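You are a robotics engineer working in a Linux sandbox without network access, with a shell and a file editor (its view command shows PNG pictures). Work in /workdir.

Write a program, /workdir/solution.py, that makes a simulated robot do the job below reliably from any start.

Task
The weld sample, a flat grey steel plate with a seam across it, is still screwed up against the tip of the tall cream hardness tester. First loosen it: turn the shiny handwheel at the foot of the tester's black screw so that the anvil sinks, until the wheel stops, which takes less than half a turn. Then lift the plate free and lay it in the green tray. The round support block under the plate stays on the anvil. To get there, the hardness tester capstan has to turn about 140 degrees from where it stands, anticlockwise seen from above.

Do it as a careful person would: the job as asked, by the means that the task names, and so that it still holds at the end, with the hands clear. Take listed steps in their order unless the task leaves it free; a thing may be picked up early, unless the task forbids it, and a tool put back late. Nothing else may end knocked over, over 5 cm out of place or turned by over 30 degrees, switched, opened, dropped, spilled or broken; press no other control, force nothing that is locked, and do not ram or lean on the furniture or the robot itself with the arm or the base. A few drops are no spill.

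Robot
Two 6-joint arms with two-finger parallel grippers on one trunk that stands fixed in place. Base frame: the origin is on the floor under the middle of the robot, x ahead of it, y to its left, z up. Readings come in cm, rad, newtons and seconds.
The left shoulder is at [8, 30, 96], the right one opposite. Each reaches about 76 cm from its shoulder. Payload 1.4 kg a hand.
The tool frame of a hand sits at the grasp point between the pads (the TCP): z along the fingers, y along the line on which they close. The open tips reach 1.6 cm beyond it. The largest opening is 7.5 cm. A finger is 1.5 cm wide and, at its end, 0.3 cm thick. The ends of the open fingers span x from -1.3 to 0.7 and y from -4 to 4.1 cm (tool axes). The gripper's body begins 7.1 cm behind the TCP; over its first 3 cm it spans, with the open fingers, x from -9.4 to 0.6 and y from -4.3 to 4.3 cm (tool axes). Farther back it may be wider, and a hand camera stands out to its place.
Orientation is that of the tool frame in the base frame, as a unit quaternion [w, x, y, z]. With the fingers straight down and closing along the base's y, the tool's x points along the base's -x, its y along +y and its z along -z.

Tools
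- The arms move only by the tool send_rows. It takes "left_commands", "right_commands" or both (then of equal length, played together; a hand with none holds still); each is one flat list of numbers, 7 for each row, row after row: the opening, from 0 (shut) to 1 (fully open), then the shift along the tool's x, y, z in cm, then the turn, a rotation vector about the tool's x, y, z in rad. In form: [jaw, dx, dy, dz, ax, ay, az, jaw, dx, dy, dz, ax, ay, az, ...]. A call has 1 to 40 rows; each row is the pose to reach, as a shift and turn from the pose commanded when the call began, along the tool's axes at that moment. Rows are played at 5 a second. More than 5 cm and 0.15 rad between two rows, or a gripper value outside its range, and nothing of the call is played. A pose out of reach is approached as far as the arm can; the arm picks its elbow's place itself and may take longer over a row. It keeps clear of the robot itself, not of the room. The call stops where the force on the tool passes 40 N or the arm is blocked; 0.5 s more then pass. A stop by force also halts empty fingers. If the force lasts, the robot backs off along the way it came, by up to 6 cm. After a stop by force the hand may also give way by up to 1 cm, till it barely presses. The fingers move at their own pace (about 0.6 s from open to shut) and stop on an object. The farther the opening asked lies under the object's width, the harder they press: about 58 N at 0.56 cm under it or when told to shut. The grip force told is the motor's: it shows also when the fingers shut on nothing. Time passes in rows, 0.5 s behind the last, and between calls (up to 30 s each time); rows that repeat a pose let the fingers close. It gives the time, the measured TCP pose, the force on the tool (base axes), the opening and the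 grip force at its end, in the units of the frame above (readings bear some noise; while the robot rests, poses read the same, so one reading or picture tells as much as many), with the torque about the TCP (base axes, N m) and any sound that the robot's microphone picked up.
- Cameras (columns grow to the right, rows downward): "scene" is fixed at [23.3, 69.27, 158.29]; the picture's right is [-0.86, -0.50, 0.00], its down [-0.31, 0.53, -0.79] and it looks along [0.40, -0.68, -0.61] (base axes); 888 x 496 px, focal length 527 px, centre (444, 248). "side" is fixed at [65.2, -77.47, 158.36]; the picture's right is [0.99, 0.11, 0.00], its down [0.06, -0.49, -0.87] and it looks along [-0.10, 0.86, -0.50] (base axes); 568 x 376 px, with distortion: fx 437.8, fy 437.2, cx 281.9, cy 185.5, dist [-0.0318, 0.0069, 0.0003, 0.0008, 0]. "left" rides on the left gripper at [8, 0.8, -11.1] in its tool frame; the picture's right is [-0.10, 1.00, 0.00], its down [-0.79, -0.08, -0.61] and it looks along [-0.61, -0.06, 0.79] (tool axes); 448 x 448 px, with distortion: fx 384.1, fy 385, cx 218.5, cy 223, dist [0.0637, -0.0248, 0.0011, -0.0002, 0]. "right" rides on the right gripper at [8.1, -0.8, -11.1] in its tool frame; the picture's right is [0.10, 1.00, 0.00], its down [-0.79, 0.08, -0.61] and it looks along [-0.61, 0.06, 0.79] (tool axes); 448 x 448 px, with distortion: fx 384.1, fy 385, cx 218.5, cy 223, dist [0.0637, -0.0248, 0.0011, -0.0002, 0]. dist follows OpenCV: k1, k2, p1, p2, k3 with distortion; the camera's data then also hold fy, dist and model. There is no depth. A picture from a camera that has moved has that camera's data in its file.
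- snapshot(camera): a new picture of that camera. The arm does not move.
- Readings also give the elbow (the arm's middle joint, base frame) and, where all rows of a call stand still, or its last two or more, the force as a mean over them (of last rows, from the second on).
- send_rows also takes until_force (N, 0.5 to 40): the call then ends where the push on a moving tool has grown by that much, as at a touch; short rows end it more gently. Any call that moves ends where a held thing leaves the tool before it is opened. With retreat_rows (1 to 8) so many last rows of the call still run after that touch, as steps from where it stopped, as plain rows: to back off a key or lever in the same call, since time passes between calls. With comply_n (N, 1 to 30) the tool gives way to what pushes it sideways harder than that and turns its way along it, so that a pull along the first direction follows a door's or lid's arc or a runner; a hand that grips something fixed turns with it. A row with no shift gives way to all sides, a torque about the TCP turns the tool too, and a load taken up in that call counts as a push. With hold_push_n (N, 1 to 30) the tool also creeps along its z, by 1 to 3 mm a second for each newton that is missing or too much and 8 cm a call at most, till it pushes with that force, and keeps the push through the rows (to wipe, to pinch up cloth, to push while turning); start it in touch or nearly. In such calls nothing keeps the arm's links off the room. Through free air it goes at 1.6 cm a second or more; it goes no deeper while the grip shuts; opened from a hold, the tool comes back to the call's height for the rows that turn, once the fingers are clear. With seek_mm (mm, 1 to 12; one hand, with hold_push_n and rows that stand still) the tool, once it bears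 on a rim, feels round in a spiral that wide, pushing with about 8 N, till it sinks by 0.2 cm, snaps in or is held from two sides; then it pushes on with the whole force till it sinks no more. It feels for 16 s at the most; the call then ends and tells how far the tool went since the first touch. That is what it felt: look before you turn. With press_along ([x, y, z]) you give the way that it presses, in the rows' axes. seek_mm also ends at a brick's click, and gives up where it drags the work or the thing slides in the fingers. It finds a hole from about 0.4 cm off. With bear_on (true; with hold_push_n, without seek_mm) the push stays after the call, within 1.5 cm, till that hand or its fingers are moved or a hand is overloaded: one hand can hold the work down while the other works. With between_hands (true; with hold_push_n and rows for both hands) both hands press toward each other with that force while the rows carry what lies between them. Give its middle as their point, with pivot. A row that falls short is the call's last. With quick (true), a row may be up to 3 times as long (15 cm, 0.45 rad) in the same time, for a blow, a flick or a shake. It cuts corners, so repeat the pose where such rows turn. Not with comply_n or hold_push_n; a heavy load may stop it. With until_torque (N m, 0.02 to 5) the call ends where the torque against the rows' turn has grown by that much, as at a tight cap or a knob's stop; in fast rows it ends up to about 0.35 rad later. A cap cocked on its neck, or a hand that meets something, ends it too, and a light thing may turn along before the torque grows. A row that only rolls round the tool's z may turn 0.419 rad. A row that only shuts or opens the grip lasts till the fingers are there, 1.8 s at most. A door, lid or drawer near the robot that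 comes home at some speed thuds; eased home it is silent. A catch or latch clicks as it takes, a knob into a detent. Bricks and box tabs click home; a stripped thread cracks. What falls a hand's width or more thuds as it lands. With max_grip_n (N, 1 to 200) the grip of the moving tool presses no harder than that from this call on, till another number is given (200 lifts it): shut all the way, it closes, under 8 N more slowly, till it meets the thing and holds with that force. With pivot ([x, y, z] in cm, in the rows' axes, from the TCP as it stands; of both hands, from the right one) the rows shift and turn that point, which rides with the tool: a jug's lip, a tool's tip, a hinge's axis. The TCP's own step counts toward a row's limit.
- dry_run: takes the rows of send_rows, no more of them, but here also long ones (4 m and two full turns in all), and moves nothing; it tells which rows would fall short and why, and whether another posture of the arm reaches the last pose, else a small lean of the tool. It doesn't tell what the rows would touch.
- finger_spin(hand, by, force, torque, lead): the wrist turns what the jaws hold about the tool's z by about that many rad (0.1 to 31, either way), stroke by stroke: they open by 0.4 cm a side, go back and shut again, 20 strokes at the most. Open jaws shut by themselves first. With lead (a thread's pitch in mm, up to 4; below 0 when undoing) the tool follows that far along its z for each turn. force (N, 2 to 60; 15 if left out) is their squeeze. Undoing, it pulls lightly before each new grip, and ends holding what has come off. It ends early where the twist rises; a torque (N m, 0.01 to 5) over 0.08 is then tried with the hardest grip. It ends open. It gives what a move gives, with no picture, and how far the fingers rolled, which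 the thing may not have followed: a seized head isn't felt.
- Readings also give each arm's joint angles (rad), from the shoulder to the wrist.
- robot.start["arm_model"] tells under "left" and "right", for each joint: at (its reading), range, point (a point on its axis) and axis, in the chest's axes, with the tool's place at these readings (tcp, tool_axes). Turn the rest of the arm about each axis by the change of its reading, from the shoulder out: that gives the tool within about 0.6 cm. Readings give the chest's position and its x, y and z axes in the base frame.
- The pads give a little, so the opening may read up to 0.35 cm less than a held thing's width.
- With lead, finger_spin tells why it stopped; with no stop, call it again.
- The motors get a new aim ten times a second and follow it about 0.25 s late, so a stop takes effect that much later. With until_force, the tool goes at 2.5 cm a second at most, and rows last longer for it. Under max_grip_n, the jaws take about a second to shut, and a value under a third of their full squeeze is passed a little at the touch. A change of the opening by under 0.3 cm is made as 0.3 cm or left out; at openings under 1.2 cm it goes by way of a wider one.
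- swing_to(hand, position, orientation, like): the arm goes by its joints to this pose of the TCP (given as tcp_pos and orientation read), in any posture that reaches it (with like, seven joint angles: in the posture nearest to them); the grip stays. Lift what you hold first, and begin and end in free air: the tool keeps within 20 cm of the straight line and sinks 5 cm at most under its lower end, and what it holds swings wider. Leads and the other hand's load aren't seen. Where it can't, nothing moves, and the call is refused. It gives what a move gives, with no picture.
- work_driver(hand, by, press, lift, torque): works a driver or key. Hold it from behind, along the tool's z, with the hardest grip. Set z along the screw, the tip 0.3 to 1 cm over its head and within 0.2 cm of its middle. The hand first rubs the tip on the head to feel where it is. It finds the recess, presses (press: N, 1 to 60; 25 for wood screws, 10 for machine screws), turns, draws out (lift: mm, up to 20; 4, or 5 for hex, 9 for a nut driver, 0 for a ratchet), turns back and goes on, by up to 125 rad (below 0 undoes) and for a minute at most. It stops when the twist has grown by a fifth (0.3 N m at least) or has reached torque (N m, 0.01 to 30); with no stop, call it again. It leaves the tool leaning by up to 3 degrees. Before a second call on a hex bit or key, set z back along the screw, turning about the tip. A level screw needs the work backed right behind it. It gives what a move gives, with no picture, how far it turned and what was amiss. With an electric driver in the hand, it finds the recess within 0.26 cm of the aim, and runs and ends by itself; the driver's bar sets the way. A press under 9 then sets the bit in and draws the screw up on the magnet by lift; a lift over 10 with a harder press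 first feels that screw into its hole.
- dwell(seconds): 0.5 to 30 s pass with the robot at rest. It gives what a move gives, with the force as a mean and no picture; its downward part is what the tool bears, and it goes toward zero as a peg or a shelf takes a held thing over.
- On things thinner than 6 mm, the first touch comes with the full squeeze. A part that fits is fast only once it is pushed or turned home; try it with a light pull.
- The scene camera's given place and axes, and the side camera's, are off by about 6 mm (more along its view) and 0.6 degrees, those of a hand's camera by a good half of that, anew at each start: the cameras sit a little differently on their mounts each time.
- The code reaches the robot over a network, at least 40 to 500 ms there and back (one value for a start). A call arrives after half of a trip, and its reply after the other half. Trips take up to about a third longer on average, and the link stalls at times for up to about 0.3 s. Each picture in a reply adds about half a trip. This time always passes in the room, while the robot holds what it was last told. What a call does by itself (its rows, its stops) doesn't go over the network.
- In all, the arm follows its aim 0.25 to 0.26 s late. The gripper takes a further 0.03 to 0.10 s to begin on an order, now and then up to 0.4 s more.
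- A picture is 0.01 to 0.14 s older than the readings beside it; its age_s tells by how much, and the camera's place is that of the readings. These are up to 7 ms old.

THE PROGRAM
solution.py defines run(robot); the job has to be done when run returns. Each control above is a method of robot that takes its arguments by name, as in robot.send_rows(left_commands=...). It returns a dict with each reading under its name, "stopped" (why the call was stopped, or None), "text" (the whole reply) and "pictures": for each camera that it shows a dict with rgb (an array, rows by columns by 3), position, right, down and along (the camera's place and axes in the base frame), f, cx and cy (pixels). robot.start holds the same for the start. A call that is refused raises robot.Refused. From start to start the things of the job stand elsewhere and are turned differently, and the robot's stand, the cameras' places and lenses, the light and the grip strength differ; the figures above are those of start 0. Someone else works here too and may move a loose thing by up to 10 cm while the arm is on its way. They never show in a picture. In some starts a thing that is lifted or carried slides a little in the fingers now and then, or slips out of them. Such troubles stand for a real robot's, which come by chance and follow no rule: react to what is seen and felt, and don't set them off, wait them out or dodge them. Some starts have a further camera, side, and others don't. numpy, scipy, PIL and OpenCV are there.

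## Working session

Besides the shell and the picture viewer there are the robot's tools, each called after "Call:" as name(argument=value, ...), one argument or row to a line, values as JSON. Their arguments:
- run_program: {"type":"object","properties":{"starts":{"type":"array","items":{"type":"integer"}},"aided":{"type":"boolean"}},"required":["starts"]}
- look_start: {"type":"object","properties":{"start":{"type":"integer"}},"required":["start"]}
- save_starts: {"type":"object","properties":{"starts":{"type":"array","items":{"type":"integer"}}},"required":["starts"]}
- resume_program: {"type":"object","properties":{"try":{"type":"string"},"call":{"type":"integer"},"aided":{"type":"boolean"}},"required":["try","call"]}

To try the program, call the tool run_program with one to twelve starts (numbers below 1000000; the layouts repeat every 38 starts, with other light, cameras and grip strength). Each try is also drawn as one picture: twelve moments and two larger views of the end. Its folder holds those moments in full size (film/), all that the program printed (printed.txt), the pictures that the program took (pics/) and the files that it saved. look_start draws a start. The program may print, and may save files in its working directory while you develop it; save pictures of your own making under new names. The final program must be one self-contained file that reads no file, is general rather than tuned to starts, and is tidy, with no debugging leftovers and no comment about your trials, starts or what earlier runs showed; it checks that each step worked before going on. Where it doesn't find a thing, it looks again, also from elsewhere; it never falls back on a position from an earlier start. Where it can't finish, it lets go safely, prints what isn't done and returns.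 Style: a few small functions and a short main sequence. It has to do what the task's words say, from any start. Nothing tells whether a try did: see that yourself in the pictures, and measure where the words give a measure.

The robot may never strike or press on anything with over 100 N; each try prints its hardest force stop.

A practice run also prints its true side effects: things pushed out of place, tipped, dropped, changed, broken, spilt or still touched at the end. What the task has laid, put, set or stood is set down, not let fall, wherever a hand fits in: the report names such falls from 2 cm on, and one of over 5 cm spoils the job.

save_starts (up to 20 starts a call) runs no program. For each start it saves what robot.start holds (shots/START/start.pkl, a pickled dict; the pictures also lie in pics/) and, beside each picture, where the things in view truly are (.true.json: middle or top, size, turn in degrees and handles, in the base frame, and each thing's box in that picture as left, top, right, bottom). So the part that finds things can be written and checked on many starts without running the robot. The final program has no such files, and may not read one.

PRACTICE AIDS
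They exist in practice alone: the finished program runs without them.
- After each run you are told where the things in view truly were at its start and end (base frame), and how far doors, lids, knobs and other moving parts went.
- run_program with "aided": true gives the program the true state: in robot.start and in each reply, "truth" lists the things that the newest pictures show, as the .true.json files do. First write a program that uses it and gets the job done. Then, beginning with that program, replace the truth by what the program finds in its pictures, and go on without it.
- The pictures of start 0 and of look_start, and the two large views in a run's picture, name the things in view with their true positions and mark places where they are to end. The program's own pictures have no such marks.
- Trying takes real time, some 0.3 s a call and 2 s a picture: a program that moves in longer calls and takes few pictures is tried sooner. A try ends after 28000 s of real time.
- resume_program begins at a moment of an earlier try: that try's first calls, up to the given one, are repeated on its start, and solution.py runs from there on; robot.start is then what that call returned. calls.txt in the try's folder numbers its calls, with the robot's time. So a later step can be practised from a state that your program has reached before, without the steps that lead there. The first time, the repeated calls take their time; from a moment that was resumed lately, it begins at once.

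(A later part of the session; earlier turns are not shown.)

```bash
cd /workdir && cat c_arm.py d_find.py
```

```text
# ---------------------------------------------------------------- arms

class Arm:
    """One arm. `read` is the tool's pose as the motors tell it, `T` as it truly is, `aim` as last commanded."""

    JOINTS = [0, 1, 3, 4, 5, 6]
    STIFFNESS = np.array([80, 80, 80, 10, 10, 10])                      # N m / rad
    FRICTION = np.array([0.007, 0.012, 0.012, 0.008, 0.008, 0.008])     # rad by which a joint trails
    WRIST = shift(-4.4, 0, -24)                                         # most of the play lies here

    def __init__(self, robot, side):
        self.robot, self.side, start = robot, side, robot.start
        model = start['arm_model'][side]
        self.zero, self.limits, self.points, axes = (np.array(model[k])[self.JOINTS] for k in ('at', 'range', 'point', 'axis'))
        self.axes = axes / norm(axes, axis=1, keepdims=True)
        self.chest = pose(start['chest position'], np.array(start['chest axes']).T)
        self.tcp = pose(model['tcp'], Rotation.from_matrix(np.array(model['tool_axes']).T).as_matrix())
        self.shoulder = at(self.chest, self.points[1])
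        self.take(start)
        self.aim = self.home = self.read
        self.mount = inv(self.read) @ camera_pose(start['pictures'][side])
        self.opening, self.error, self.aim_known = FULL_OPENING, np.zeros(6), True

    def take(self, reply):
        orientation = Rotation.from_quat(np.roll(reply[self.side + '_orientation'], -1))
        self.read = pose(reply[self.side + '_tcp_pos'], orientation.as_matrix())
        self.width = reply[self.side + '_width']
        self.joints = np.array(reply[self.side + '_joint angles'])[self.JOINTS]

    @property
    def T(self):
        return moved(self.read @ self.WRIST, self.error) @ inv(self.WRIST)

    def forward(self, joints):
        """Tool pose and Jacobian."""
        T, axes, points = self.chest, [], []
        for axis, point, turn in zip(self.axes, self.points, joints - self.zero):
            axes.append(T[:3, :3] @ axis)
            points.append(at(T, point))
            T = T @ turned_about(point, rotation(axis * turn))
        T = T @ self.tcp
        return T, np.c_[np.cross(axes, T[:3, 3] - points), axes].T

    def inverse(self, T, joints):
        """Joint angles for a pose as read, and how far they miss it."""
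        weights = np.array([1, 1, 1, 20, 20, 20])
        for _ in range(30):
            reached, J = self.forward(joints)
            miss, J = gap(reached, T) * weights, J * weights[:, None]
            if norm(miss) < 0.02:
                break
            step = np.linalg.solve(J.T @ J + np.eye(6), J.T @ miss)
            joints = np.clip(joints + step * min(1, 0.5 / np.abs(step).max()), *self.limits.T)
        return joints, norm(miss)

    def as_read(self, T):
        return moved(T @ self.WRIST, -self.error) @ inv(self.WRIST)

    def sag(self, joints, load):
        """By how much the joints give way to a load (N) in the hand."""
        return self.forward(joints)[1][2] * load / 100 / self.STIFFNESS

    def margin(self, T, load=0.0):
        """How far the joints stay from their limits and the elbow from its full stretch (rad); below 0 is out of reach."""
        joints, miss = self.inverse(self.as_read(T), self.zero)
        joints = joints + self.sag(joints, load)
        return min(joints[2] - 0.65, *(joints - self.limits[:, 0]), *(self.limits[:, 1] - joints)) - miss

    def first_easy(self, poses, load=0.0, enough=0.07):
        """The first of the poses that is reached with ease, else the easiest."""
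        margins = []
        for T in poses:
            margins.append(self.margin(T, load))
            if margins[-1] > enough:
                break
        return poses[np.argmax(margins)]

    def eased(self, T):
        """T with the fingers leaned away from the shoulder as far as it takes to reach it with ease."""
        axis = np.cross(T[:3, 3] - self.shoulder, [0, 0, 1])
        return self.first_easy([moved(T, np.r_[0, 0, 0, axis / norm(axis) * lean]) for lean in np.arange(0, 0.6, 0.05)])

    def play(self, aims, **options):
        """Send poses as rows. Returns why the call was stopped, if it was; the robot then aims at about where it stood."""
        rows = [[self.opening / FULL_OPENING, *gap(np.eye(4), inv(self.aim) @ aim)] for aim in aims]
        reply = self.robot.send_rows(**{self.side + '_commands': np.ravel(rows).tolist()}, **options)
        self.take(reply)
        self.aim = aims[-1]
        if reply['stopped']:
            sunk = self.sag(self.joints, PLATE_WEIGHT * (self.holds_plate() and self.T[2, 3] > BENCH + 4))
            self.aim = moved(self.read, gap(self.forward(self.joints)[0], self.forward(self.joints + sunk)[0]))
            self.aim_known = False
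        return reply['stopped']

    def follow(self, poses, load=0.0, trim=0.0, **options):
        """Go through true poses, leading the joints by their friction and by their sag under a load (N).

        Tells whether the move ran to its end.
        """
        joints, lead, aims = self.inverse(self.read, self.joints)[0], 0, [self.aim]
        for T, weight in zip(poses, np.broadcast_to(load, len(poses))):
            last, joints = joints, self.inverse(self.as_read(T), joints)[0]
            lead = np.clip(lead + 2 * (joints - last), -self.FRICTION, self.FRICTION)
            led = np.clip(joints + lead + self.sag(joints, weight) + trim, *self.limits.T)
            aims += line(aims[-1], self.forward(led)[0], 4.8, 0.145)
        for first in range(1, len(aims), 40):
            if self.play(aims[first:first + 40], **options):
                return False
        if not (self.aim_known or np.any(load)):
            self.aim, self.aim_known = moved(self.aim, gap(self.forward(joints)[0], self.read)), True
        return True

    def go(self, *targets, step=2.5, **options):
        corners = [self.T, *targets]
        return self.follow([T for A, B in zip(corners, targets) for T in line(A, B, step)], **options)

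    def leave(self, *targets):
        """Back out from between things, and more slowly if that is stopped."""
        if not any(self.go(*targets, step=step) for step in (1, 0.5, 0.3)):
            raise Unfinished(f'the {self.side} hand is caught')

    def settle(self, *targets, step=2.5, tolerance=0.25):
        """Go to the targets one by one, and take out after each what the joints' friction leaves."""
        trim = 0
        for k, T in enumerate(targets + targets[-1:] * 3):
            if k >= len(targets) and norm(gap(self.T, T)[:3]) < tolerance:
                break
            self.go(T, step=step, trim=trim)
            trim = trim + 0.4 * (self.inverse(self.as_read(T), self.joints)[0] - self.inverse(self.read, self.joints)[0])

    def park(self):
        self.error = np.zeros(6)
        self.go(self.eased(shift(-6, np.copysign(6, self.shoulder[1]), 14) @ self.home))

    def grip(self, opening, **options):
        self.opening = opening
        self.play([self.aim], **options)

    def holds_plate(self):
        return self.opening == 0 and abs(self.width - PLATE_WIDTH) < 0.5

    def view(self):
        """Picture of the hand's camera with the fingers left out."""
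        view = View(self.robot.snapshot(camera=self.side)['pictures'][self.side], on_hand=True)
        self.read = view.T @ inv(self.mount)
        view.T = self.T @ self.mount
        finger = np.array([(0.5, 0, 1.7), (0.5, 0.4, 1.7), (-0.9, 0, 1.7), (0.7, 2.2, -4), (0.7, 2.5, -6.5), (0.7, 0, -6.5),
                           (-9.4, 0, -6.5)]) + [0, self.width / 2, 0]
        for part in finger, finger * [1, -1, 1], Box((-9, -4.5, -8), (0.7, 4.5, -5.8)).corners:
            view.blank(at(self.T, part))
        return view

    def correct(self, seen, true):
        """A thing that lies at `true` was seen at `seen`: put the difference down to the arm."""
        self.error = gap(self.read @ self.WRIST, true @ inv(seen) @ self.T @ self.WRIST)


# ---------------------------------------------------------------- finding the things

def search(view, shape, guesses, reach=40):
    """Pose of a shape that stands upright at a known height near one of the guesses. Returns it and the matched share."""
    if view.on_hand:
        return fit(view, shape, guesses)
    maps, trials = view.edge_maps(reach), []
    for T in guesses:
        middle = at(T, shape.middle)
        score, move = slide(maps, *shape.outline(view, T)[1:], reach)
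        if score > 0:
            spot = view.project(middle)
            trials.append((score, pose(view.on_level(spot + move, middle[2]) - view.on_level(spot, middle[2])) @ T))
    trials = [T for _, T in sorted(trials, key=lambda trial: -trial[0])[:4]] or guesses[:1]
    T, _, share = max((refine(view, shape, T, T, [3, 3, 0.1, 0.005, 0.005, 0.1]) for T in trials), key=lambda r: r[1])
    return T, share


def upright(view, shape, T, z):
    """A fitted pose set upright at the height z, and the share of its outline that lies in the picture."""
    return flat(*at(T, shape.middle)[:2], z, heading(T[:, 0])), view.sees(shape.outline(view, T)[1]).mean()


def green(view):
    r, g, b = np.moveaxis(cv2.blur(view.rgb, (3, 3)).astype(float), -1, 0)
    return ((g > 1.25 * r + 6) & (g > 1.08 * b + 4)).astype(np.uint8) * view.free


def grey(view):
    """Pixels without colour that are darker than the bench around them, but not black."""
    rgb = cv2.blur(view.rgb, (3, 3)).astype(np.float32) + 5
    light = rgb.mean(-1)
    bench = cv2.morphologyEx(light, cv2.MORPH_CLOSE, np.ones((181, 181), np.uint8))
    mask = (light < 0.8 * bench) & (light > 0.2 * bench) & (np.ptp(rgb, axis=-1) < 0.25 * light)
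    return cv2.morphologyEx(mask.astype(np.uint8), cv2.MORPH_CLOSE, np.ones((5, 5), np.uint8)) * view.free


def spot_edge(view, tester):
    """The bench's edge is the line before the tester where light turns to dark. Returns (yaw, distance) and its strength."""
    depth, side = np.meshgrid(np.arange(14, 45, 0.2), np.arange(-60, 20.0), indexing='ij')
    light, trials = np.log(view.rgb.astype(np.float32).mean(-1) + 10), []
    for yaw in np.arange(-15, 15.1):
        frame = flat(*tester[:2, 3], BENCH, yaw)
        front_face_seen = at(inv(frame), view.T[:3, 3])[0] < -depth
        pixels = view.project(at(frame, np.dstack([-depth, side, -2.5 * front_face_seen]))).astype(np.float32)
        strip = cv2.remap(light, pixels, None, cv2.INTER_LINEAR, borderMode=cv2.BORDER_REPLICATE)
        on_top = (strip[:-4] > np.median(strip[:40]) - 0.3) & view.sees(pixels[2:-2])
        drop = (np.tanh((strip[:-4] - strip[4:]) / 0.4) * on_top).mean(1)
        trials.append(((yaw, depth[drop.argmax() + 2, 0]), drop.max()))
    return max(trials, key=lambda trial: trial[1])


def spot_tray(view):
    """The tray is the largest green patch over the bench within the arms' reach. Returns its pose and the matched share."""
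    patch = green(view) * view.silhouette(Box((40, -75, BENCH), (85, 50, BENCH + 6)).corners)
    count, labels, stats, centres = cv2.connectedComponentsWithStats(cv2.dilate(patch, np.ones((9, 9), np.uint8)))
    if count < 2:
        return None, 0
    largest = 1 + stats[1:, cv2.CC_STAT_AREA].argmax()
    x, y, _ = view.on_level(centres[largest], BENCH + 3)
    guesses = [flat(x, y, BENCH, yaw) for yaw in range(-90, 90, 10)]
    if view.on_hand:
        best, _ = max((match_tray(view, T) for T in guesses[::3]), key=lambda trial: trial[1])
        guesses = [best @ flat(0, 0, 0, yaw) for yaw in (0, -15, 15)]
    T, _ = search(view.only(labels == largest), TRAY, guesses)
    inside, patch = view.silhouette(at(T, TRAY.parts[0].corners)), patch * (labels == largest)
    T, shown = upright(view, TRAY, T, BENCH)
    return T, shown ** 2 * (inside * patch).sum() / (inside.sum() + 5 * (patch > inside).sum() + 1)


def match_tray(view, tray):
    """Move the tray over the bench till its silhouette covers the green pixels. Returns its pose and the overlap."""
    patch = green(view)

    def overlap(T):
        inside = view.silhouette(at(T, TRAY.parts[0].all_edges[::3, :3])) & view.free
        return np.count_nonzero(inside & patch) / (np.count_nonzero(patch) + 0.4 * np.count_nonzero(inside > patch) + 500)

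    for step in 3, 1.5, 0.7, 0.7, 0.3:
        moves = np.array(list(product(range(-3, 4), range(-3, 4), [0], (-3, 0, 3)))) * step
        tray = tray @ flat(*max(moves, key=lambda move: overlap(tray @ flat(*move)) - 0.002 * norm(move)))
    return tray, overlap(tray)


def peg_contrast(view, tester, angles):
    """For each angle of the wheel, how much darker the place of the black peg's end is than what lies beside and above it."""
    def covered(radius, bottom, top, axis=(0, 0)):
        return view.silhouette(at(tester, Cylinder(radius, bottom, top, axis).edges(np.array([99, 0, 0]))[:, :3])) > 0

    light, contrasts = np.log(view.rgb.astype(np.float32).mean(-1) + 10), np.zeros(len(angles))
    clear = (view.free > 0) & ~covered(1.95, 101, 112)
    for k, angle in enumerate(angles):
        axis = peg_at(angle)[:2]
        end = covered(0.6, 103.3, 105, axis)
        beside = covered(0.95, 103.3, 105, axis) & ~covered(0.7, 101, 106.5, axis)
        above = covered(0.65, 105, 105.6, axis) & ~covered(0.7, 101, 105.15, axis)
        shades = [light[clear & region] for region in (end, beside, above)]
        if all(map(len, shades)):
            contrasts[k] = ((shades[1].mean() + shades[2].mean()) / 2 - shades[0].mean()) * len(shades[0]) / end.sum()
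    return contrasts


def spot_tester(view):
    T, share = search(view, tester_shape(), [flat(x, y, 0) for x in (66, 76, 86) for y in range(-30, 41, 10)])
    T, shown = upright(view, tester_shape(), T, 0)
    return T, share * shown


def best_oblong(view, patch):
    """The place on the bench at which the patch, seen from above, is most like the plate."""
    grid, trials = np.dstack(np.meshgrid(*[np.arange(-65, 65, 0.5)] * 2, 0.8)), []
    for yaw in range(-90, 90, 10):
        points = at(flat(58, 0, BENCH, yaw), grid)
        from_top = cv2.remap(patch.astype(np.float32), view.project(points).astype(np.float32), None, cv2.INTER_LINEAR)
        score = cv2.blur(from_top, (22, 12)) - cv2.blur(from_top, (34, 24))
        trials.append((score.max(), yaw, *points.reshape(-1, 3)[score.argmax(), :2]))
    _, yaw, x, y = max(trials)
    return flat(x, y, BENCH, yaw)


def fit_plate(view, guess, yaws=(0,), reach=80):
    """Pose of the plate within some cm of the guess, and how well it matches the picture's edges and a grey patch."""
    patch, trials = grey(view), []
    for x, y in product((0, 3, -3), repeat=2):
        T, share = fit(view, PLATE, [guess @ flat(x, y, 0, yaw) for yaw in yaws], reach)
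        inside = view.silhouette(at(T, SLAB.corners)) & view.free
        spilt = np.count_nonzero(cv2.dilate(inside, np.ones((21, 21), np.uint8)) & patch > inside)
        trials.append((T, share * np.count_nonzero(inside & patch) / (np.count_nonzero(inside) + 0.4 * spilt + 1)))
        if trials[-1][1] > 0.72:
            break
    return max(trials, key=lambda trial: trial[1])


def spot_plate(view):
    """The plate is the grey oblong on the bench that fits best. Returns its pose and the matched share."""
    untried, trials = grey(view) * view.silhouette(Box((42, -66, BENCH), (76, 60, BENCH + 1.6)).corners), []
    for _ in range(3):
        guess = best_oblong(view, untried)
        untried[view.silhouette(at(guess, SLAB.corners)) > 0] = 0
        T, share = fit_plate(view, guess, (0, -12, 12), 50)
        T, shown = upright(view, PLATE, T, BENCH)
        trials.append((T, share * shown))
    return max(trials, key=lambda trial: trial[1])


def fixed_views(robot):
    for camera in 'scene', 'side':
        if camera in robot.start['pictures']:
            yield View(robot.snapshot(camera=camera)['pictures'][camera])


def hand_views(arms, pitch=60):
    """Pictures along the bench from over its edge; the hand is parked again before they are used."""
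    for arm in arms:
        views = []
        for share_of_the_way in 1.0, 0.6, 0.1:
            arm.go(arm.eased(tool((38, share_of_the_way * arm.home[1, 3], 104), 0, pitch)))
            views.append(arm.view())
        arm.park()
        yield from views[::-1]


def find(name, spot, enough, *views):
    """Look at one picture after another till the thing shows. Returns where it is."""
    for view in chain(*views):
        where, share = spot(view)
        if share > enough:
            return where
    raise Unfinished(f'the {name} was not found')
```

```bash
cd /workdir && cat e_steps.py
```

```text
# ---------------------------------------------------------------- the handwheel

def align(arm, shape, T, most=np.inf):
    """Correct the arm's error, by `most` cm at the most, on a thing that lies at T. Returns the picture if the thing shows."""
    view = arm.view()
    seen, share = fit(view, shape, [T])
    if share > 0.42 and norm(gap(arm.T, T @ inv(seen) @ arm.T)[:3]) < most:
        arm.correct(seen, T)
        view.T = arm.T @ arm.mount
        return view


def read_wheel(left, tester, sink, angles):
    """Which of the angles the wheel's peg stands at. It takes views from two sides, as the screw may hide it from one."""
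    contrasts = []
    for yaw in -5, -33, 12, -20:
        left.go(left.first_easy([tester @ flat(0, 0, 0, yaw) @ tool((-24, 0, 113 - k), 0, 37 - 2.4 * k) for k in range(7)]))
        view = align(left, tester_shape(sink), tester)
        if view:
            contrasts.append(peg_contrast(view, tester, angles))
            if len(contrasts) > 1 and sum(contrasts).max() > 0.7:
                return angles[sum(contrasts).argmax()]
    raise Unfinished('the handwheel and its peg were not found')


def sweep_peg(left, tester, angle):
    """Wipe the peg across the front of the screw with the pad of the open left finger.

    The hand is rolled so that its camera clears the tester's foot.
    """
    def pad_at(side):
        return tester @ flat(0, 0, 0, -25) @ tool((-5.1, side, 103.2), 0, 0, -35) @ shift(-0.6, -FULL_OPENING / 2)

    first = pad_at(peg_at(angle + 25)[1] + 2.6)
    left.go(shift(z=2) @ first @ shift(z=-9))
    align(left, tester_shape(0, angle), tester)
    left.settle(first, step=1.5, tolerance=0.5)
    left.go(pad_at(-7.5), step=0.5)
    left.leave(shift(y=1.5) @ left.T, shift(y=1.5, z=2) @ left.T @ shift(z=-8))


def push_peg(left, tester, angle, stop):
    """Push the peg on round with the notch between the fingertips. Tells whether the wheel's stop was felt.

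    Close up the fingers hide much, so the second look only trims. The hand leaves upward, not to draw the wheel back.
    """
    straight = heading(-at(inv(tester), left.shoulder))

    def behind(angle, distance):
        return tester @ tool(peg_at(angle, 103.6), straight + 0.2 * (angle - stop), 2, -35) @ shift(0.3, 0, -2.4 - distance)

    left.go(shift(z=4) @ behind(angle, 9))
    sighted = align(left, tester_shape(SINK, angle), tester)
    left.grip(1.5)
    left.settle(behind(angle, 3.5), tolerance=0.4)
    align(left, tester_shape(SINK, angle), tester, most=1 if sighted else 2.5)
    left.settle(behind(angle, 2), tolerance=0.3)
    unhindered = (left.go(*[behind(a, -1) for a in np.linspace(angle, stop - 15, 10)], step=0.7)
                  and left.follow([behind(stop, -depth) for depth in np.arange(0, 2.5, 0.4)], until_force=20))
    left.leave(shift(z=2) @ left.T @ shift(z=-0.7), shift(z=3) @ left.T @ shift(z=-10))
    left.grip(FULL_OPENING)
    return not unhindered


def loosen(left, tester):
    """Turn the wheel down till its stop is felt and seen, or till push after push leaves it at the stop's angle."""
    start = angle = read_wheel(left, tester, 0, np.arange(100, 170))
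    stop, pushes, felt = start + TURN, 0, False
    for _ in range(8):
        if angle > 182:
            felt = push_peg(left, tester, min(angle, stop - 15), stop)
            pushes += 1
        else:
            sweep_peg(left, tester, angle)
        angle = read_wheel(left, tester, SINK, np.arange(start - 5, stop + 7))
        if (felt or pushes > 3) and stop - angle <= 2 + 2 * pushes:
            return
    raise Unfinished(f'the handwheel turned only {angle - start} degrees')


# ---------------------------------------------------------------- the plate

Way = namedtuple('Way', 'cost arm pitch plate goal')


def from_above(pitch):
    """The hand in the frame of the plate that it takes from above."""
    return tool((0, 0, 0.9), 0, pitch) @ shift(0.3, 0, -1.5)


def strain(arm, T):
    """Cost of a pose: the degrees by which the hand has to lean, and much more where that does not help."""
    easy = arm.eased(T)
    return np.degrees(norm(gap(T, easy)[3:])) + 200 * max(0, -arm.margin(easy))


def plan_laying(arm, hand, goal):
    """Cost and turn of the easiest way to lay the plate down at the goal."""
    return min((strain(arm, goal @ flat(0, 0, 2, half + skew) @ hand) + 0.8 * abs(skew), half + skew)
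               for half, skew in product((0, 180), (0, -7, 7, -14, 14)))


def picking_cost(arm, pitch, plate):
    """Cost of reaching the plate's middle, or else its near end."""
    return min(cost + 100 * max(0, 0.15 - arm.margin(plate @ shift(-back, 0, 2) @ from_above(pitch)))
               for cost, back in ((0, 0), (30, 3)))


def plan(arms, places, goal):
    """The easiest way to the goal from any of these places of the plate, each with its own cost."""
    ways = [Way(np.inf, None, None, None, goal)]
    for arm, pitch in product(arms, (60, 55, 50, 45)):
        laying = plan_laying(arm, from_above(pitch), goal)[0] + 0.3 * (60 - pitch)
        if laying < 60:
            ways += [Way(cost + picking_cost(arm, pitch, plate) + laying, arm, pitch, plate, goal) for cost, plate in places]
    return min(ways, key=lambda way: way.cost)


def level_at(left, place):
    """The left hand with the plate at a place on the bench, its fingers as level as the laden wrist allows."""
    return left.first_easy([place @ tool((-0.8, 0, 0.4), 0, pitch) for pitch in range(-4, 30, 3)], PLATE_WEIGHT)


def resting_place(arms, tester, edge, tray):
    """A free place on the bench between tester and tray, so near the edge that the camera under level fingers hangs clear."""
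    sides, places = at(inv(tester) @ tray, TRAY.parts[0].corners)[:, 1], []
    for y, yaw in product(range(-34, 9, 2), (0, 15)):
        place, room = tester @ flat(5.2 - edge, y, BENCH, yaw), y - sides.max()
        if room > 10:
            hand = level_at(arms[0], place)
            if arms[0].margin(hand, PLATE_WEIGHT) > 0:
                places.append((-25 * hand[2, 2] + 0.4 * max(0, 18 - room) - 0.05 * y + 0.1 * yaw, place))
    way = plan(arms, places, tray)
    if way.cost > 100:
        raise Unfinished('no hand can bring the plate to the tray')
    return way.plate


def ease(A, B, rows):
    return [moved(A, gap(A, B) * (1 - np.cos(np.pi * k / rows)) / 2) for k in range(1, rows + 1)]


def in_line(tester, grasp, x):
    """The hand at x on its level way in to the grasp."""
    return pose(at(tester, [x, 0, grasp[2, 3]]), grasp[:3, :3])


def face_plate(left, tester):
    """Bring the open hand before the plate on the anvil, looking twice on the way. Returns the grasp, or None if nothing showed.

    The grasp lies as near the plate's middle as the arm reaches; fingers that point upward reach farther.
    """
    grasps = [tester @ tool((x, 0, 119.2), 0, pitch) @ shift(z=-1.5) for x, pitch in zip(
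        (-1.5, -2, -2.5, -3, -3, -3.5, -3.5, -4, -4.5), (-12, -12, -12, -12, -17, -17, -22, -22, -22))]
    grasp, views = grasps[0], []
    for x in -16, -12.5:
        left.settle(in_line(tester, grasp, x), tolerance=0.5)
        views.append(align(left, tester_shape(SINK), tester))
        grasp = left.first_easy(grasps, enough=0.04)
    return grasp if any(views) else None


def grip_on_anvil(left, tester):
    """Take the plate by its long sides, by short steps, as there is little room. Returns how far its middle lies ahead."""
    for least_width in 5.8, 5.8, 5.5:
        grasp = face_plate(left, tester)
        if grasp is None:
            continue
        left.settle(*[in_line(tester, grasp, x) for x in (-12, -11.5, -11, -10.5, -10, -9.3, -8.5, -7.5, -6.3)], grasp, step=1)
        if norm(gap(left.T, grasp)[:3]) < 1:
            left.grip(0)
            if left.holds_plate() and left.width > least_width:
                return -2.2 - at(inv(tester), left.T[:3, 3])[0]
            left.grip(FULL_OPENING)
        left.leave(in_line(tester, grasp, -16))
    raise Unfinished('the plate could not be gripped')


def take_out(left, tester, place):
    """Draw the plate out and set it down on the bench, in one move, as the wrist cannot bear it at rest.

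    A hand that stays high stands on a plate that hangs down, or on its camera: it tries again from farther in, then out.
    Returns where the plate lies, or None if it slipped out on the way.
    """
    reach = grip_on_anvil(left, tester)
    way = [left.T] * 2 + ease(left.T, shift(-15, 0, 0.3) @ left.T, 11)
    for inward, outward in (0, 0), (4, 0), (0, 2):
        down = level_at(left, shift(-outward) @ place)
        way += ease(way[-1], shift(inward, 0, 12) @ down, 13) + ease(shift(inward, 0, 12) @ down, down, 10) + [down] * 4
        left.follow(way, [3.5, 7] + [8.5] * (len(way) - 6) + [6, 3, 0, 0])
        if not left.holds_plate() or left.T[2, 3] < BENCH + 5:
            break
        way = [left.T] * 2
    plate = flat(*left.T[:2, 3], BENCH, heading(left.T[:, 1]) - 90) @ shift(reach) if left.holds_plate() else None
    left.grip(FULL_OPENING)
    rise = max(0, BENCH + 15 - left.T[2, 3])
    left.leave(shift(-2, 0, rise / 3) @ left.T, shift(-7, 0, rise) @ left.T)
    left.park()
    return plate


def pick(arm, pitch, plate):
    """Grip the plate on the bench, looking on the way whether it still lies there. Returns the hand in its frame, or None."""
    hands = [from_above(p) for p in range(pitch, 44, -5)] + [shift(-back) @ from_above(45) for back in (1, 2)]
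    grasp = plate @ hands[0]
    arm.go(arm.eased(shift(z=4) @ grasp @ shift(z=-14)))
    for back in 9, 3, 3, 3:
        arm.settle(arm.eased(grasp @ shift(z=-back)), tolerance=0.5)
        seen, share = fit_plate(arm.view(), plate)
        if share < 0.47:
            return None
        if norm(gap(seen, plate) * [1, 1, 0, 0, 0, 30]) > 5:
            plate = flat(*seen[:2, 3], BENCH, heading(seen[:, 0]))
        arm.correct(seen, plate)
        grasp = arm.first_easy([plate @ hand for hand in hands], enough=-0.05)
        if norm(gap(arm.T, grasp @ shift(z=-3))[:3]) < 1:
            break
    arm.settle(grasp @ shift(z=-3), tolerance=0.15)
    arm.go(grasp, shift(z=-1.6) @ grasp, step=0.6)
    arm.grip(0)
    if arm.holds_plate():
        return shift(np.clip(at(inv(plate), arm.T[:3, 3])[0] - at(inv(plate), grasp[:3, 3])[0], -1.5, 1.5)) @ inv(plate) @ grasp


def sight_tray(robot, arm, hand, tray):
    """Look past the held plate at the tray, which may have been moved. Returns its pose and whether the hand is set on it."""
    view = arm.view()
    shown = cv2.erode(green(view), np.ones((7, 7), np.uint8))
    view.blank(at(arm.T @ inv(hand), Box((-6.5, -3.2, -1), (6, 3.2, 2)).corners), 10)
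    view.free |= shown
    seen, overlap = match_tray(view, tray)
    if overlap < 0.7:
        seen, share = max(map(spot_tray, fixed_views(robot)), key=lambda trial: trial[1])
        return (seen, norm(gap(seen, tray)[:3]) < 1.5) if share > 0.35 else (tray, False)
    arm.correct(refine(view, TRAY, seen, pose(seen[:3, 3], tray[:3, :3]), [2, 2, 1, 0.05, 0.05, 0.05])[0], tray)
    return tray, norm(gap(seen, tray)[:3]) < 2.5


def carry(arm, T):
    """The way of the laden hand up to the height that clears the tray's rim and over to T."""
    rise = BENCH + 12 - arm.T[2, 3]
    way = [arm.T] + (ease(arm.T, arm.eased(shift(z=rise) @ arm.T), 9) if rise > 2 else [])
    return way + ease(way[-1], arm.eased(T), int(norm(gap(way[-1], T)[:3]) / 1.8) + 3)


def lower(arm, down):
    """Bring the plate over its place and down till it rests, in one move. Tells whether it came all the way down."""
    way = carry(arm, shift(z=8.5) @ down)
    way += way[-1:] + line(way[-1], shift(z=-0.7) @ arm.eased(down), 0.7)
    arm.follow(way + way[-1:] * 3, [PLATE_WEIGHT] * len(way) + [5, 2, 0])
    return arm.holds_plate() and arm.T[2, 3] < down[2, 3] + 2.5


def bring_to_tray(robot, arm, hand, tray):
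    """Lift the gripped plate and lower it into the tray. Returns the tray's pose if the plate rests there."""
    for _ in range(5):
        cost, turn = plan_laying(arm, hand, tray)
        if cost < 60 and arm.holds_plate():
            way = carry(arm, tray @ flat(0, 0, 0, turn) @ tool((-8.5, 0, 12.2), 0, 45))
            arm.follow(way, [5] + [PLATE_WEIGHT] * (len(way) - 1))
        if cost < 60 and arm.holds_plate():
            tray, sighted = sight_tray(robot, arm, hand, tray)
            if sighted and lower(arm, tray @ flat(0, 0, 0.4, plan_laying(arm, hand, tray)[1]) @ hand):
                return tray


def slide_up(arm):
    """Draw the fingers 1 cm up the resting plate, with a grip too light to lift it."""
    arm.grip(0, max_grip_n=1)
    clear = shift(z=1) @ arm.T
    for pull in range(1, 9):
        if arm.holds_plate() and arm.T[2, 3] < clear[2, 3] - 0.15:
            arm.follow([clear], pull)


def let_go(arm):
    """The fingers fill the tray's width: they slide up till they have room to open a little, and open fully above it."""
    for _ in range(3):
        if arm.width < 6.27:
            slide_up(arm)
            arm.grip(6.35, max_grip_n=200)
    arm.go(arm.eased(shift(z=max(0, BENCH + 12 - arm.T[2, 3])) @ arm.T), step=1)
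    arm.grip(FULL_OPENING)


def lies_in_tray(arm, tray):
    facing = flat(*tray[:3, 3], heading(tray[:3, 3] - arm.shoulder))
    arm.go(arm.first_easy([facing @ tool((-back, 0, 15), 0, 68) for back in range(9, 20, 2)]))
    view = arm.view()
    tray, overlap = match_tray(view, tray)
    middle = view.silhouette(at(tray, Box((-3, -0.5, 1.9), (3, 0.5, 2)).corners)) & view.free
    return overlap > 0.5 and 2 * np.count_nonzero(middle & green(view)) < np.count_nonzero(middle)


def lay_in_tray(robot, way):
    """Move the plate from the bench into the tray, or else put it back. Tells whether it is seen to lie in the tray."""
    _, arm, pitch, plate, tray = way
    hand, laid = pick(arm, pitch, plate), None
    try:
        laid = None if hand is None else bring_to_tray(robot, arm, hand, tray)
    finally:
        if laid is None and arm.holds_plate():
            lower(arm, plate @ hand)
        let_go(arm)
    return hand is not None and lies_in_tray(arm, tray if laid is None else laid)


def hand_on(way):
    """Move the plate to a place on the bench from which the other hand can take it."""
    _, arm, pitch, plate, place = way
    hand = pick(arm, pitch, plate)
    if hand is not None:
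        lower(arm, place @ flat(0, 0, 0, plan_laying(arm, hand, place)[1]) @ hand)
    let_go(arm)


def next_way(arms, tester, edge, plate, tray):
    """The way from the plate straight to the tray or, where that is much harder, to a place between the two hands."""
    either_end = [(0, plate), (0, plate @ flat(0, 0, 0, 180))]
    way = plan(arms, either_end, tray)
    if way.cost > 30:
        detour = plan(arms, either_end, resting_place(arms, tester, edge, tray))
        if detour.cost + 25 < way.cost and norm(gap(plate, detour.goal)[:3]) > 4:
            way = detour
    if way.cost > 200:
        raise Unfinished('the plate lies out of reach')
    return way


def move_plate(robot, arms, tester, edge):
    """Take the plate out and lay it in the tray. Whenever it is lost or has been moved, look for it anew."""
    def find_tray():
        return find('tray', spot_tray, 0.45, fixed_views(robot), hand_views(arms[::-1]))

    plate = take_out(arms[0], tester, resting_place(arms, tester, edge, find_tray()))
    for _ in range(10):
        if plate is None:
            plate = find('plate', spot_plate, 0.52, hand_views(arms[::-1]), fixed_views(robot))
        tray = find_tray()
        way = next_way(arms, tester, edge, plate, tray)
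        if way.goal is not tray:
            hand_on(way)
        elif lay_in_tray(robot, way):
            return
        way.arm.park()
        plate = None
    raise Unfinished('the plate was lost again and again')


def find_tester(robot, arms):
    """The tester's pose, squared to the bench, and how far before it the bench's edge runs."""
    tester = find('tester', spot_tester, 0.4, fixed_views(robot), hand_views(arms, 22))
    yaw, edge = find('edge of the bench', lambda view: spot_edge(view, tester), 0.25, fixed_views(robot), hand_views(arms))
    return flat(*tester[:2, 3], 0, yaw), edge


def run(robot):
    left, right = arms = Arm(robot, 'left'), Arm(robot, 'right')
    to_do = 'turning the handwheel to its stop, and laying the plate in the tray'
    try:
        tester, edge = find_tester(robot, arms)
        right.park()
        left.park()
        loosen(left, tester)
        to_do = 'laying the plate in the tray'
        move_plate(robot, arms, tester, edge)
    except (Unfinished, robot.Refused) as trouble:
        print(f'Not done: {to_do} ({trouble})')
    for arm in arms:
        arm.park()
```

```bash
cd /workdir && cat dbg.py off.py t43.py t9.py t10.py show.sh brief.sh noside.py nofixed.py shallow.py
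```

```text
import pickle,sys
np.set_printoptions(precision=1,suppress=True,linewidth=200)
LOG=[]
def ypr(R):
    e=Rotation.from_matrix(R[:3,:3]).as_euler('ZYZ',degrees=True);e[1]-=90;return e.round()
def draw(view,shape,T,k=1):
    im=view.rgb[...,::-1].copy();im[view.free==0]=im[view.free==0]//2+[40,0,0]
    im=cv2.resize(im,None,fx=k,fy=k,interpolation=cv2.INTER_CUBIC)
    P,uv,n=shape.outline(view,T)
    for q in uv[view.sees(uv)]: cv2.circle(im,tuple(np.round(q*k+(k-1)/2).astype(int)),1,(0,0,255),-1)
    return im
def truth(r,name):
    for t in r.get('truth',[]):
        if t['name']==name: return t
def tell(r):
    o=[]
    for t in r.get('truth',[]):
        if t['name']=='weld sample': o+=['plate',t['centre'],t['yaw'],t['tilt']]
        if t['name']=='hardness tester capstan': o+=['peg',round(270-t['now'],1)]
        if t['name']=='tested tray': o+=['tray',t['centre'][:2],t['yaw']]
    print('    truth',*o)
class Spy:
    def __init__(s,robot): s.robot=robot;s.start=robot.start;s.Refused=robot.Refused;s.last=robot.start;s.n=0
    def send_rows(s,**k): s.n+=1;s.last=s.robot.send_rows(**k);s.rows=max(len(v) for n,v in k.items() if n.endswith('commands'))//7;return s.last
    def snapshot(s,**k): s.n+=1;s.shot=s.robot.snapshot(**k);return s.shot
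def snap(robot,cam='scene'):
    r=robot.snapshot(camera=cam);tell(r);return r
_follow,_grip,_view,_fit,_correct=Arm.follow,Arm.grip,Arm.view,fit,Arm.correct
def d_follow(s,poses,*a,**k):
    ok=_follow(s,poses,*a,**k);r=s.robot.last;st=r['stopped'];g=gap(s.read,s.aim)
    snd=[l[:60] for l in r['text'].split('\n') if not l.startswith(('left','right','chest','clock','truth','stop'))]
    if s.holds_plate():
        dq=s.inverse(s.aim,s.joints)[0]-s.inverse(s.read,s.joints)[0];u=s.sag(s.joints,1);snd+=['load %.1f'%(dq@u/(u@u))]
    if len(poses)<=2 and not st and not snd:
        if s.T[2,3]>117 and s.opening: print('  ~',*(gap(poses[-1],s.T)[1:3]*10).round().astype(int),end='')
        if len(poses)==1 or s.T[2,3]>117: return ok
    print(f"#{s.robot.n} {s.side[0]}{s.robot.rows}",s.T[:3,3],ypr(s.T),'e',gap(poses[-1],s.T)[:3],'lag %.1f'%norm(g[:3]),'F',np.array(r[s.side+'_ft_force']).round(),'w',s.width,'sl %.2f'%(s.joints[2]-.24),(st or '').replace('stopped in row','STOP').replace(' hand)',')')[:72],*snd)
    return ok
def d_grip(s,w,**k):
    if s.opening==0: snap(s.robot)
    _grip(s,w,**k);r=s.robot.last;print(f"#{s.robot.n} grip",w,s.width,r[s.side+'_gripper_force'],(r['stopped'] or '')[:80])
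def d_view(s):
    v=_view(s);v.reply=s.robot.shot;v.n=s.robot.n;return v
_fp=fit_plate
def fit_plate(view,guess,*a):
    if a: return _fp(view,guess,*a)
    return d_fit(view,PLATE,[guess],done=_fp(view,guess))
def d_fit(view,shape,guesses,*a,done=None,**k):
    if shape is PLATE and done is None: return _fit(view,shape,guesses,*a,**k)
    T,f=done or _fit(view,shape,guesses,*a,**k);m=shift(*shape.middle);g=gap(guesses[0]@m,T@m);n=getattr(view,'n',0)
    print(f'#{n} fit %.2f'%f,g[:3],np.degrees(g[3:]))
    cv2.imwrite(f'fit{n:03d}.png',draw(view,shape,T))
    if hasattr(view,'reply'):
        LOG.append(dict(n=n,reply=view.reply,cam=view.T,free=np.packbits(view.free),guesses=guesses,T=T,share=f,parts=len(shape.parts)));pickle.dump(LOG,open('log.pkl','wb'))
    return T,f
Arm.follow,Arm.grip,Arm.view,fit=d_follow,d_grip,d_view,d_fit

_peg,_find,_plan,_edge,_run=peg_contrast,find,plan,spot_edge,run
def peg_contrast(view,T,A):
    c=_peg(view,T,A);print('  view',A[c.argmax()],'%.2f'%c.max());return c
_rw=read_wheel
def read_wheel(left,*a):
    r=_rw(left,*a);t=truth(left.robot.shot,'hardness tester capstan');print('PEG',r,'true',t and round(270-t['now'],1));return r
ROBOT=[]
def find(name,spot,enough,*views):
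    last=[]
    def sp(v):
        T,sh=spot(v);last[:]=[v]
        if 'edge' in name: print('edge',np.array(T),'%.2f'%sh);return T,sh
        if name=='plate' or sh<=enough:
            print('  spot',name,getattr(v,'n',''),'%.2f'%sh,T is not None and T[:2,3],T is not None and round(heading(T[:,0])))
            if T is not None and name=='plate': cv2.imwrite(f'spot{getattr(v,"n",ROBOT[0].n):03d}.png',draw(v,PLATE,T))
        if name=='plate' and hasattr(v,'reply'):
            LOG.append(dict(n=v.n,reply=v.reply,cam=v.T,free=np.packbits(v.free),guesses=[],T=T,share=sh,parts=0));pickle.dump(LOG,open('log.pkl','wb'))
        return T,sh
    T=_find(name,sp,enough,*views)
    if 'edge' not in name: print('FOUND',name,T[:2,3],round(heading(T[:,0])),end='');tell(getattr(last[0],'reply',ROBOT[0].shot))
    return T
def plan(*a):
    r=_plan(*a)
    if r.arm: print('PLAN %.0f'%r.cost,r.arm.side,r.pitch,r.plate[:2,3],round(heading(r.plate[:,0])))
    return r
_match=match_tray
def match_tray(view,tray):
    if not hasattr(view,'n') or sys._getframe(1).f_code.co_name=='<genexpr>': return _match(view,tray)
    T,o=_match(view,tray);print('#%d match %.2f'%(view.n,o),(inv(tray)@T)[:2,3],round(heading((inv(tray)@T)[:,0]),1),end='');tell(view.reply)
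    im=draw(view,TRAY,T);im[green(view)>0,1]+=25;cv2.imwrite(f'fit{view.n:03d}.png',im)
    LOG.append(dict(n=view.n,reply=view.reply,cam=view.T,free=np.packbits(view.free),guesses=[tray],T=T,share=o,parts=2));pickle.dump(LOG,open('log.pkl','wb'))
    return T,o
_sight=sight_tray
def sight_tray(robot,arm,held,tray):
    A=arm.T;r=_sight(robot,arm,held,tray);g=gap(A,arm.T);print('sight',r[1],g[:3],np.degrees(g[3:]))
    v=View(robot.shot['pictures'][arm.side]) if arm.side in robot.shot['pictures'] else None
    if v: v.T=arm.T@arm.mount;cv2.imwrite(f'sight{robot.n:03d}.png',draw(v,TRAY,r[0]))
    return r
def run(robot):
    robot=Spy(robot);ROBOT.append(robot)
    try: _run(robot)
    finally: snap(robot)
    print(' '*3000)
import os,json,glob
for f in ['a_geom.py','b_vision.py','c_arm.py','d_find.py','e_steps.py','dbg.py']:
    if os.path.exists(f): exec(open(f).read())
fit=_fit;fit_plate=_fp
from cam import load
from mont import mont
class Rb: pass
rb=Rb();rb.start=load(11)[0]
L=Arm(rb,'left');Rr=Arm(rb,'right')
def picfile(f):
    d=json.load(open(f[:-4]+'.json'));d['rgb']=cv2.imread(f)[...,::-1];return d
class Fake:
    def __init__(s,start): s.start=start;s.n=0
    def snapshot(s,**k): s.shot=s.r;return s.r
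def replay(run,n,width=5.97):
    e=[e for e in pickle.load(open(f'runs/{run}/log.pkl','rb')) if e['n']==n][0]
    side=list(e['reply']['pictures'])[0]
    rb=Fake(load(int(run.split('start')[1])%38)[0]);rb.r=e['reply'];a=Arm(rb,side);a.width=width
    a.view();a.error=gap(a.read@a.WRIST,e['cam']@inv(a.mount)@a.WRIST)
    return a,a.view(),e
exec(open('off.py').read())
np.set_printoptions(precision=2,suppress=True,linewidth=200)
rb.start=load(22)[0];A=Arm(rb,'right')
print(A.limits.T,A.zero);print(A.points)
tester=flat(73.7,-38.3,0,-45)
print('shoulder',at(inv(tester),A.shoulder))
def info(T,load=0):
    j,m=A.inverse(T,A.zero);return '%.2f'%A.margin(T,load)
print('sweep start/end')
for yaw in range(-25,41,5):
    pad=lambda side,p=0: tester @ flat(0, 0, 0, yaw) @ tool((-5.1, side, 103.2), 0, p, -35) @ shift(-0.6, -FULL_OPENING / 2)
    print(yaw,info(pad(peg_at(130-yaw)[1]+2.6)),info(pad(-7.5)),'| grip peg pitch 0,10,20,30',[info(tester@tool(peg_at(130,103.6),yaw,p)@shift(z=-0.5)) for p in (0,10,20,30)],
      '| push',[info(tester @ tool(peg_at(a, 103.6), yaw, 2, -35) @ shift(0.3, 0, -2.4+d)) for a,d in ((200,-9),(200,0),(270,2.4))])
print('anvil')
for x,p in zip((-1.5, -2, -2.5, -3, -3, -3.5, -3.5, -4, -4.5), (-12, -12, -12, -12, -17, -17, -22, -22, -22)):
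    G=tester @ tool((x, 0, 119.2), 0, p) @ shift(z=-1.5);print(x,p,info(G),A.inverse(G,A.zero)[0],info(shift(z=0)@tester@tool((-16,0,119),0,p)))
print('views')
for yaw in range(-35,70,10):
    print(yaw,[info(tester @ flat(0, 0, 0, yaw) @ tool((-24, 0, 113 - k), 0, 37 - 2.4 * k)) for k in range(0,7,2)])
print('level set-down: least pitch')
for y in range(-26,15,4):
    o=[]
    for yaw in (-15,0,15,30,45):
        place=tester@flat(5.2-28.2,y,BENCH,yaw);h=level_at(A,place);o.append('%3.0f(%.2f)'%(np.degrees(np.arcsin(-h[2,2])),A.margin(h,8.1)))
    print(y,*o,'pick',[round(picking_cost(A,p,tester@flat(-23,y,BENCH,15))) for p in (60,45)])
tray=flat(33.5,-54,BENCH,-46)
print('lay',[plan_laying(A,from_above(p),tray) for p in (75,70,60,45)],[info(tray@shift(z=2)@from_above(p)) for p in (75,70,60,45)],info(tray@tool((-8.5,0,12.2),0,45),8),A.inverse(tray@tool((-8.5,0,12.2),0,45),A.zero))
exec(open('off.py').read())
import time
TT=pickle.load(open('v/TT.pkl','rb'))
ims=[]
for s in range(20):
    d,Tr=load(s);piv=np.array(Tr['hardness tester capstan']['pivot']);t_=Tr['tested tray']
    o=[]
    for c in ('scene','side'):
        v=View(d['pictures'][c]);t=time.time()
        T,sh=spot_tray(v)
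        if T is None: o+=['none'];continue
        o+=[c,T[:2,3]-t_['centre'][:2]-(TT[s,c][:2,3]-piv[:2]),'%5.1f'%((heading(T[:3,0])-t_['yaw']+90)%180-90),'%.2f'%sh,'%.1fs'%(time.time()-t)]
        u=v.project(np.array(t_['centre'])).astype(int);im=np.pad(draw(v,TRAY,T,2),((120,120),(120,120),(0,0)));im=im[2*u[1]:2*u[1]+240,2*u[0]:2*u[0]+240].copy()
        cv2.putText(im,f'{s}{c}',(2,16),0,.6,(0,255,255),2);ims.append(im)
    print(s,*o)
mont(ims,'v/a.png',8,180)
exec(open('off.py').read())
TT=pickle.load(open('v/TT.pkl','rb'))
def bench_edge(view, tester):
    depth, side = np.meshgrid(np.arange(14, 45, 0.2), np.arange(-60, 20.0), indexing='ij')
    light = np.log(view.rgb.astype(np.float32).mean(-1) + 10)
    trials = []
    for yaw in np.arange(-15, 15.1):
        frame = flat(*tester[:2, 3], BENCH, yaw)
        points = at(frame, np.dstack([-depth, side, 0 * side]))
        points[..., 2] -= TH * (at(inv(frame), view.T[:3, 3])[0] < -depth)
        pixels = view.project(points).astype(np.float32)
        strip = cv2.remap(light, pixels, None, cv2.INTER_LINEAR, borderMode=cv2.BORDER_REPLICATE)
        bright = strip[:-4] > np.median(strip[:40]) - 0.3
        drop = (np.tanh((strip[:-4] - strip[4:]) / 0.4) * bright * view.sees(pixels[2:-2])).mean(1)
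        trials.append((drop.max(), yaw, depth[drop.argmax() + 2, 0]))
    return max(trials)
for TH in (2.5,):
  for s in range(20):
    d,Tr=load(s);piv=np.array(Tr['hardness tester capstan']['pivot']);o=[]
    for c in ('scene','side'):
        v=View(d['pictures'][c]);sc,yaw,dep=bench_edge(v,TT[s,c])
        o+=['%4.0f'%v.T[0,3],'%.2f %4.0f %.1f |'%(sc,yaw,dep)]
    print(s,*o)
#!/bin/bash
sed -e 's/stopped in row/STOP/' -e 's/([a-z]* hand): //' -e 's/(the readings.*//' -e 's/plate \[7[27].0, [0-9]*.0, 11[89].[0-9]\] -\?180.0 0//' -e 's/peg 270.0 pl/pl/' -e 's/  */ /g' -e 's/\[ /[/g' -e 's/\. / /g' -e 's/\.\]/]/g' runs/$1/printed.txt | cut -c1-${2:-150}
#!/bin/bash
# brief.sh run : only the decisive lines after the wheel phase
./show.sh $1 ${2:-130} | sed -n '/^FOUND tray/,$p' | grep -vE '^#[0-9]+ [lr][0-9]+ .*sl [0-9.-]+ $|grip (7.5|6.35)|^FOUND tray|grip 0 [0-9.]+ [0-9]\.[0-9] |^#[0-9]+ [lr][12] .*load|^ truth *$' | sed -e 's/ F \[[^]]*\]//' -e 's/; the comm.*//' -e 's/the held thing left the tool/LOST/' -e 's/ tray \[.*//' -e 's/ truth peg [0-9.]*$//'

_run2=run
def run(robot):
    robot.start['pictures'].pop('side',None)
    _run2(robot)

def fixed_views(robot):
    v=View(robot.snapshot(camera='scene')['pictures']['scene']);v.free[:]=0
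    yield v

_fe=Arm.first_easy
def _fe2(s,poses,load=0.0,enough=0.07):
    if enough==0.04: return shift(-1.6)@poses[-1]
    return _fe(s,poses,load,enough)
Arm.first_easy=_fe2
```

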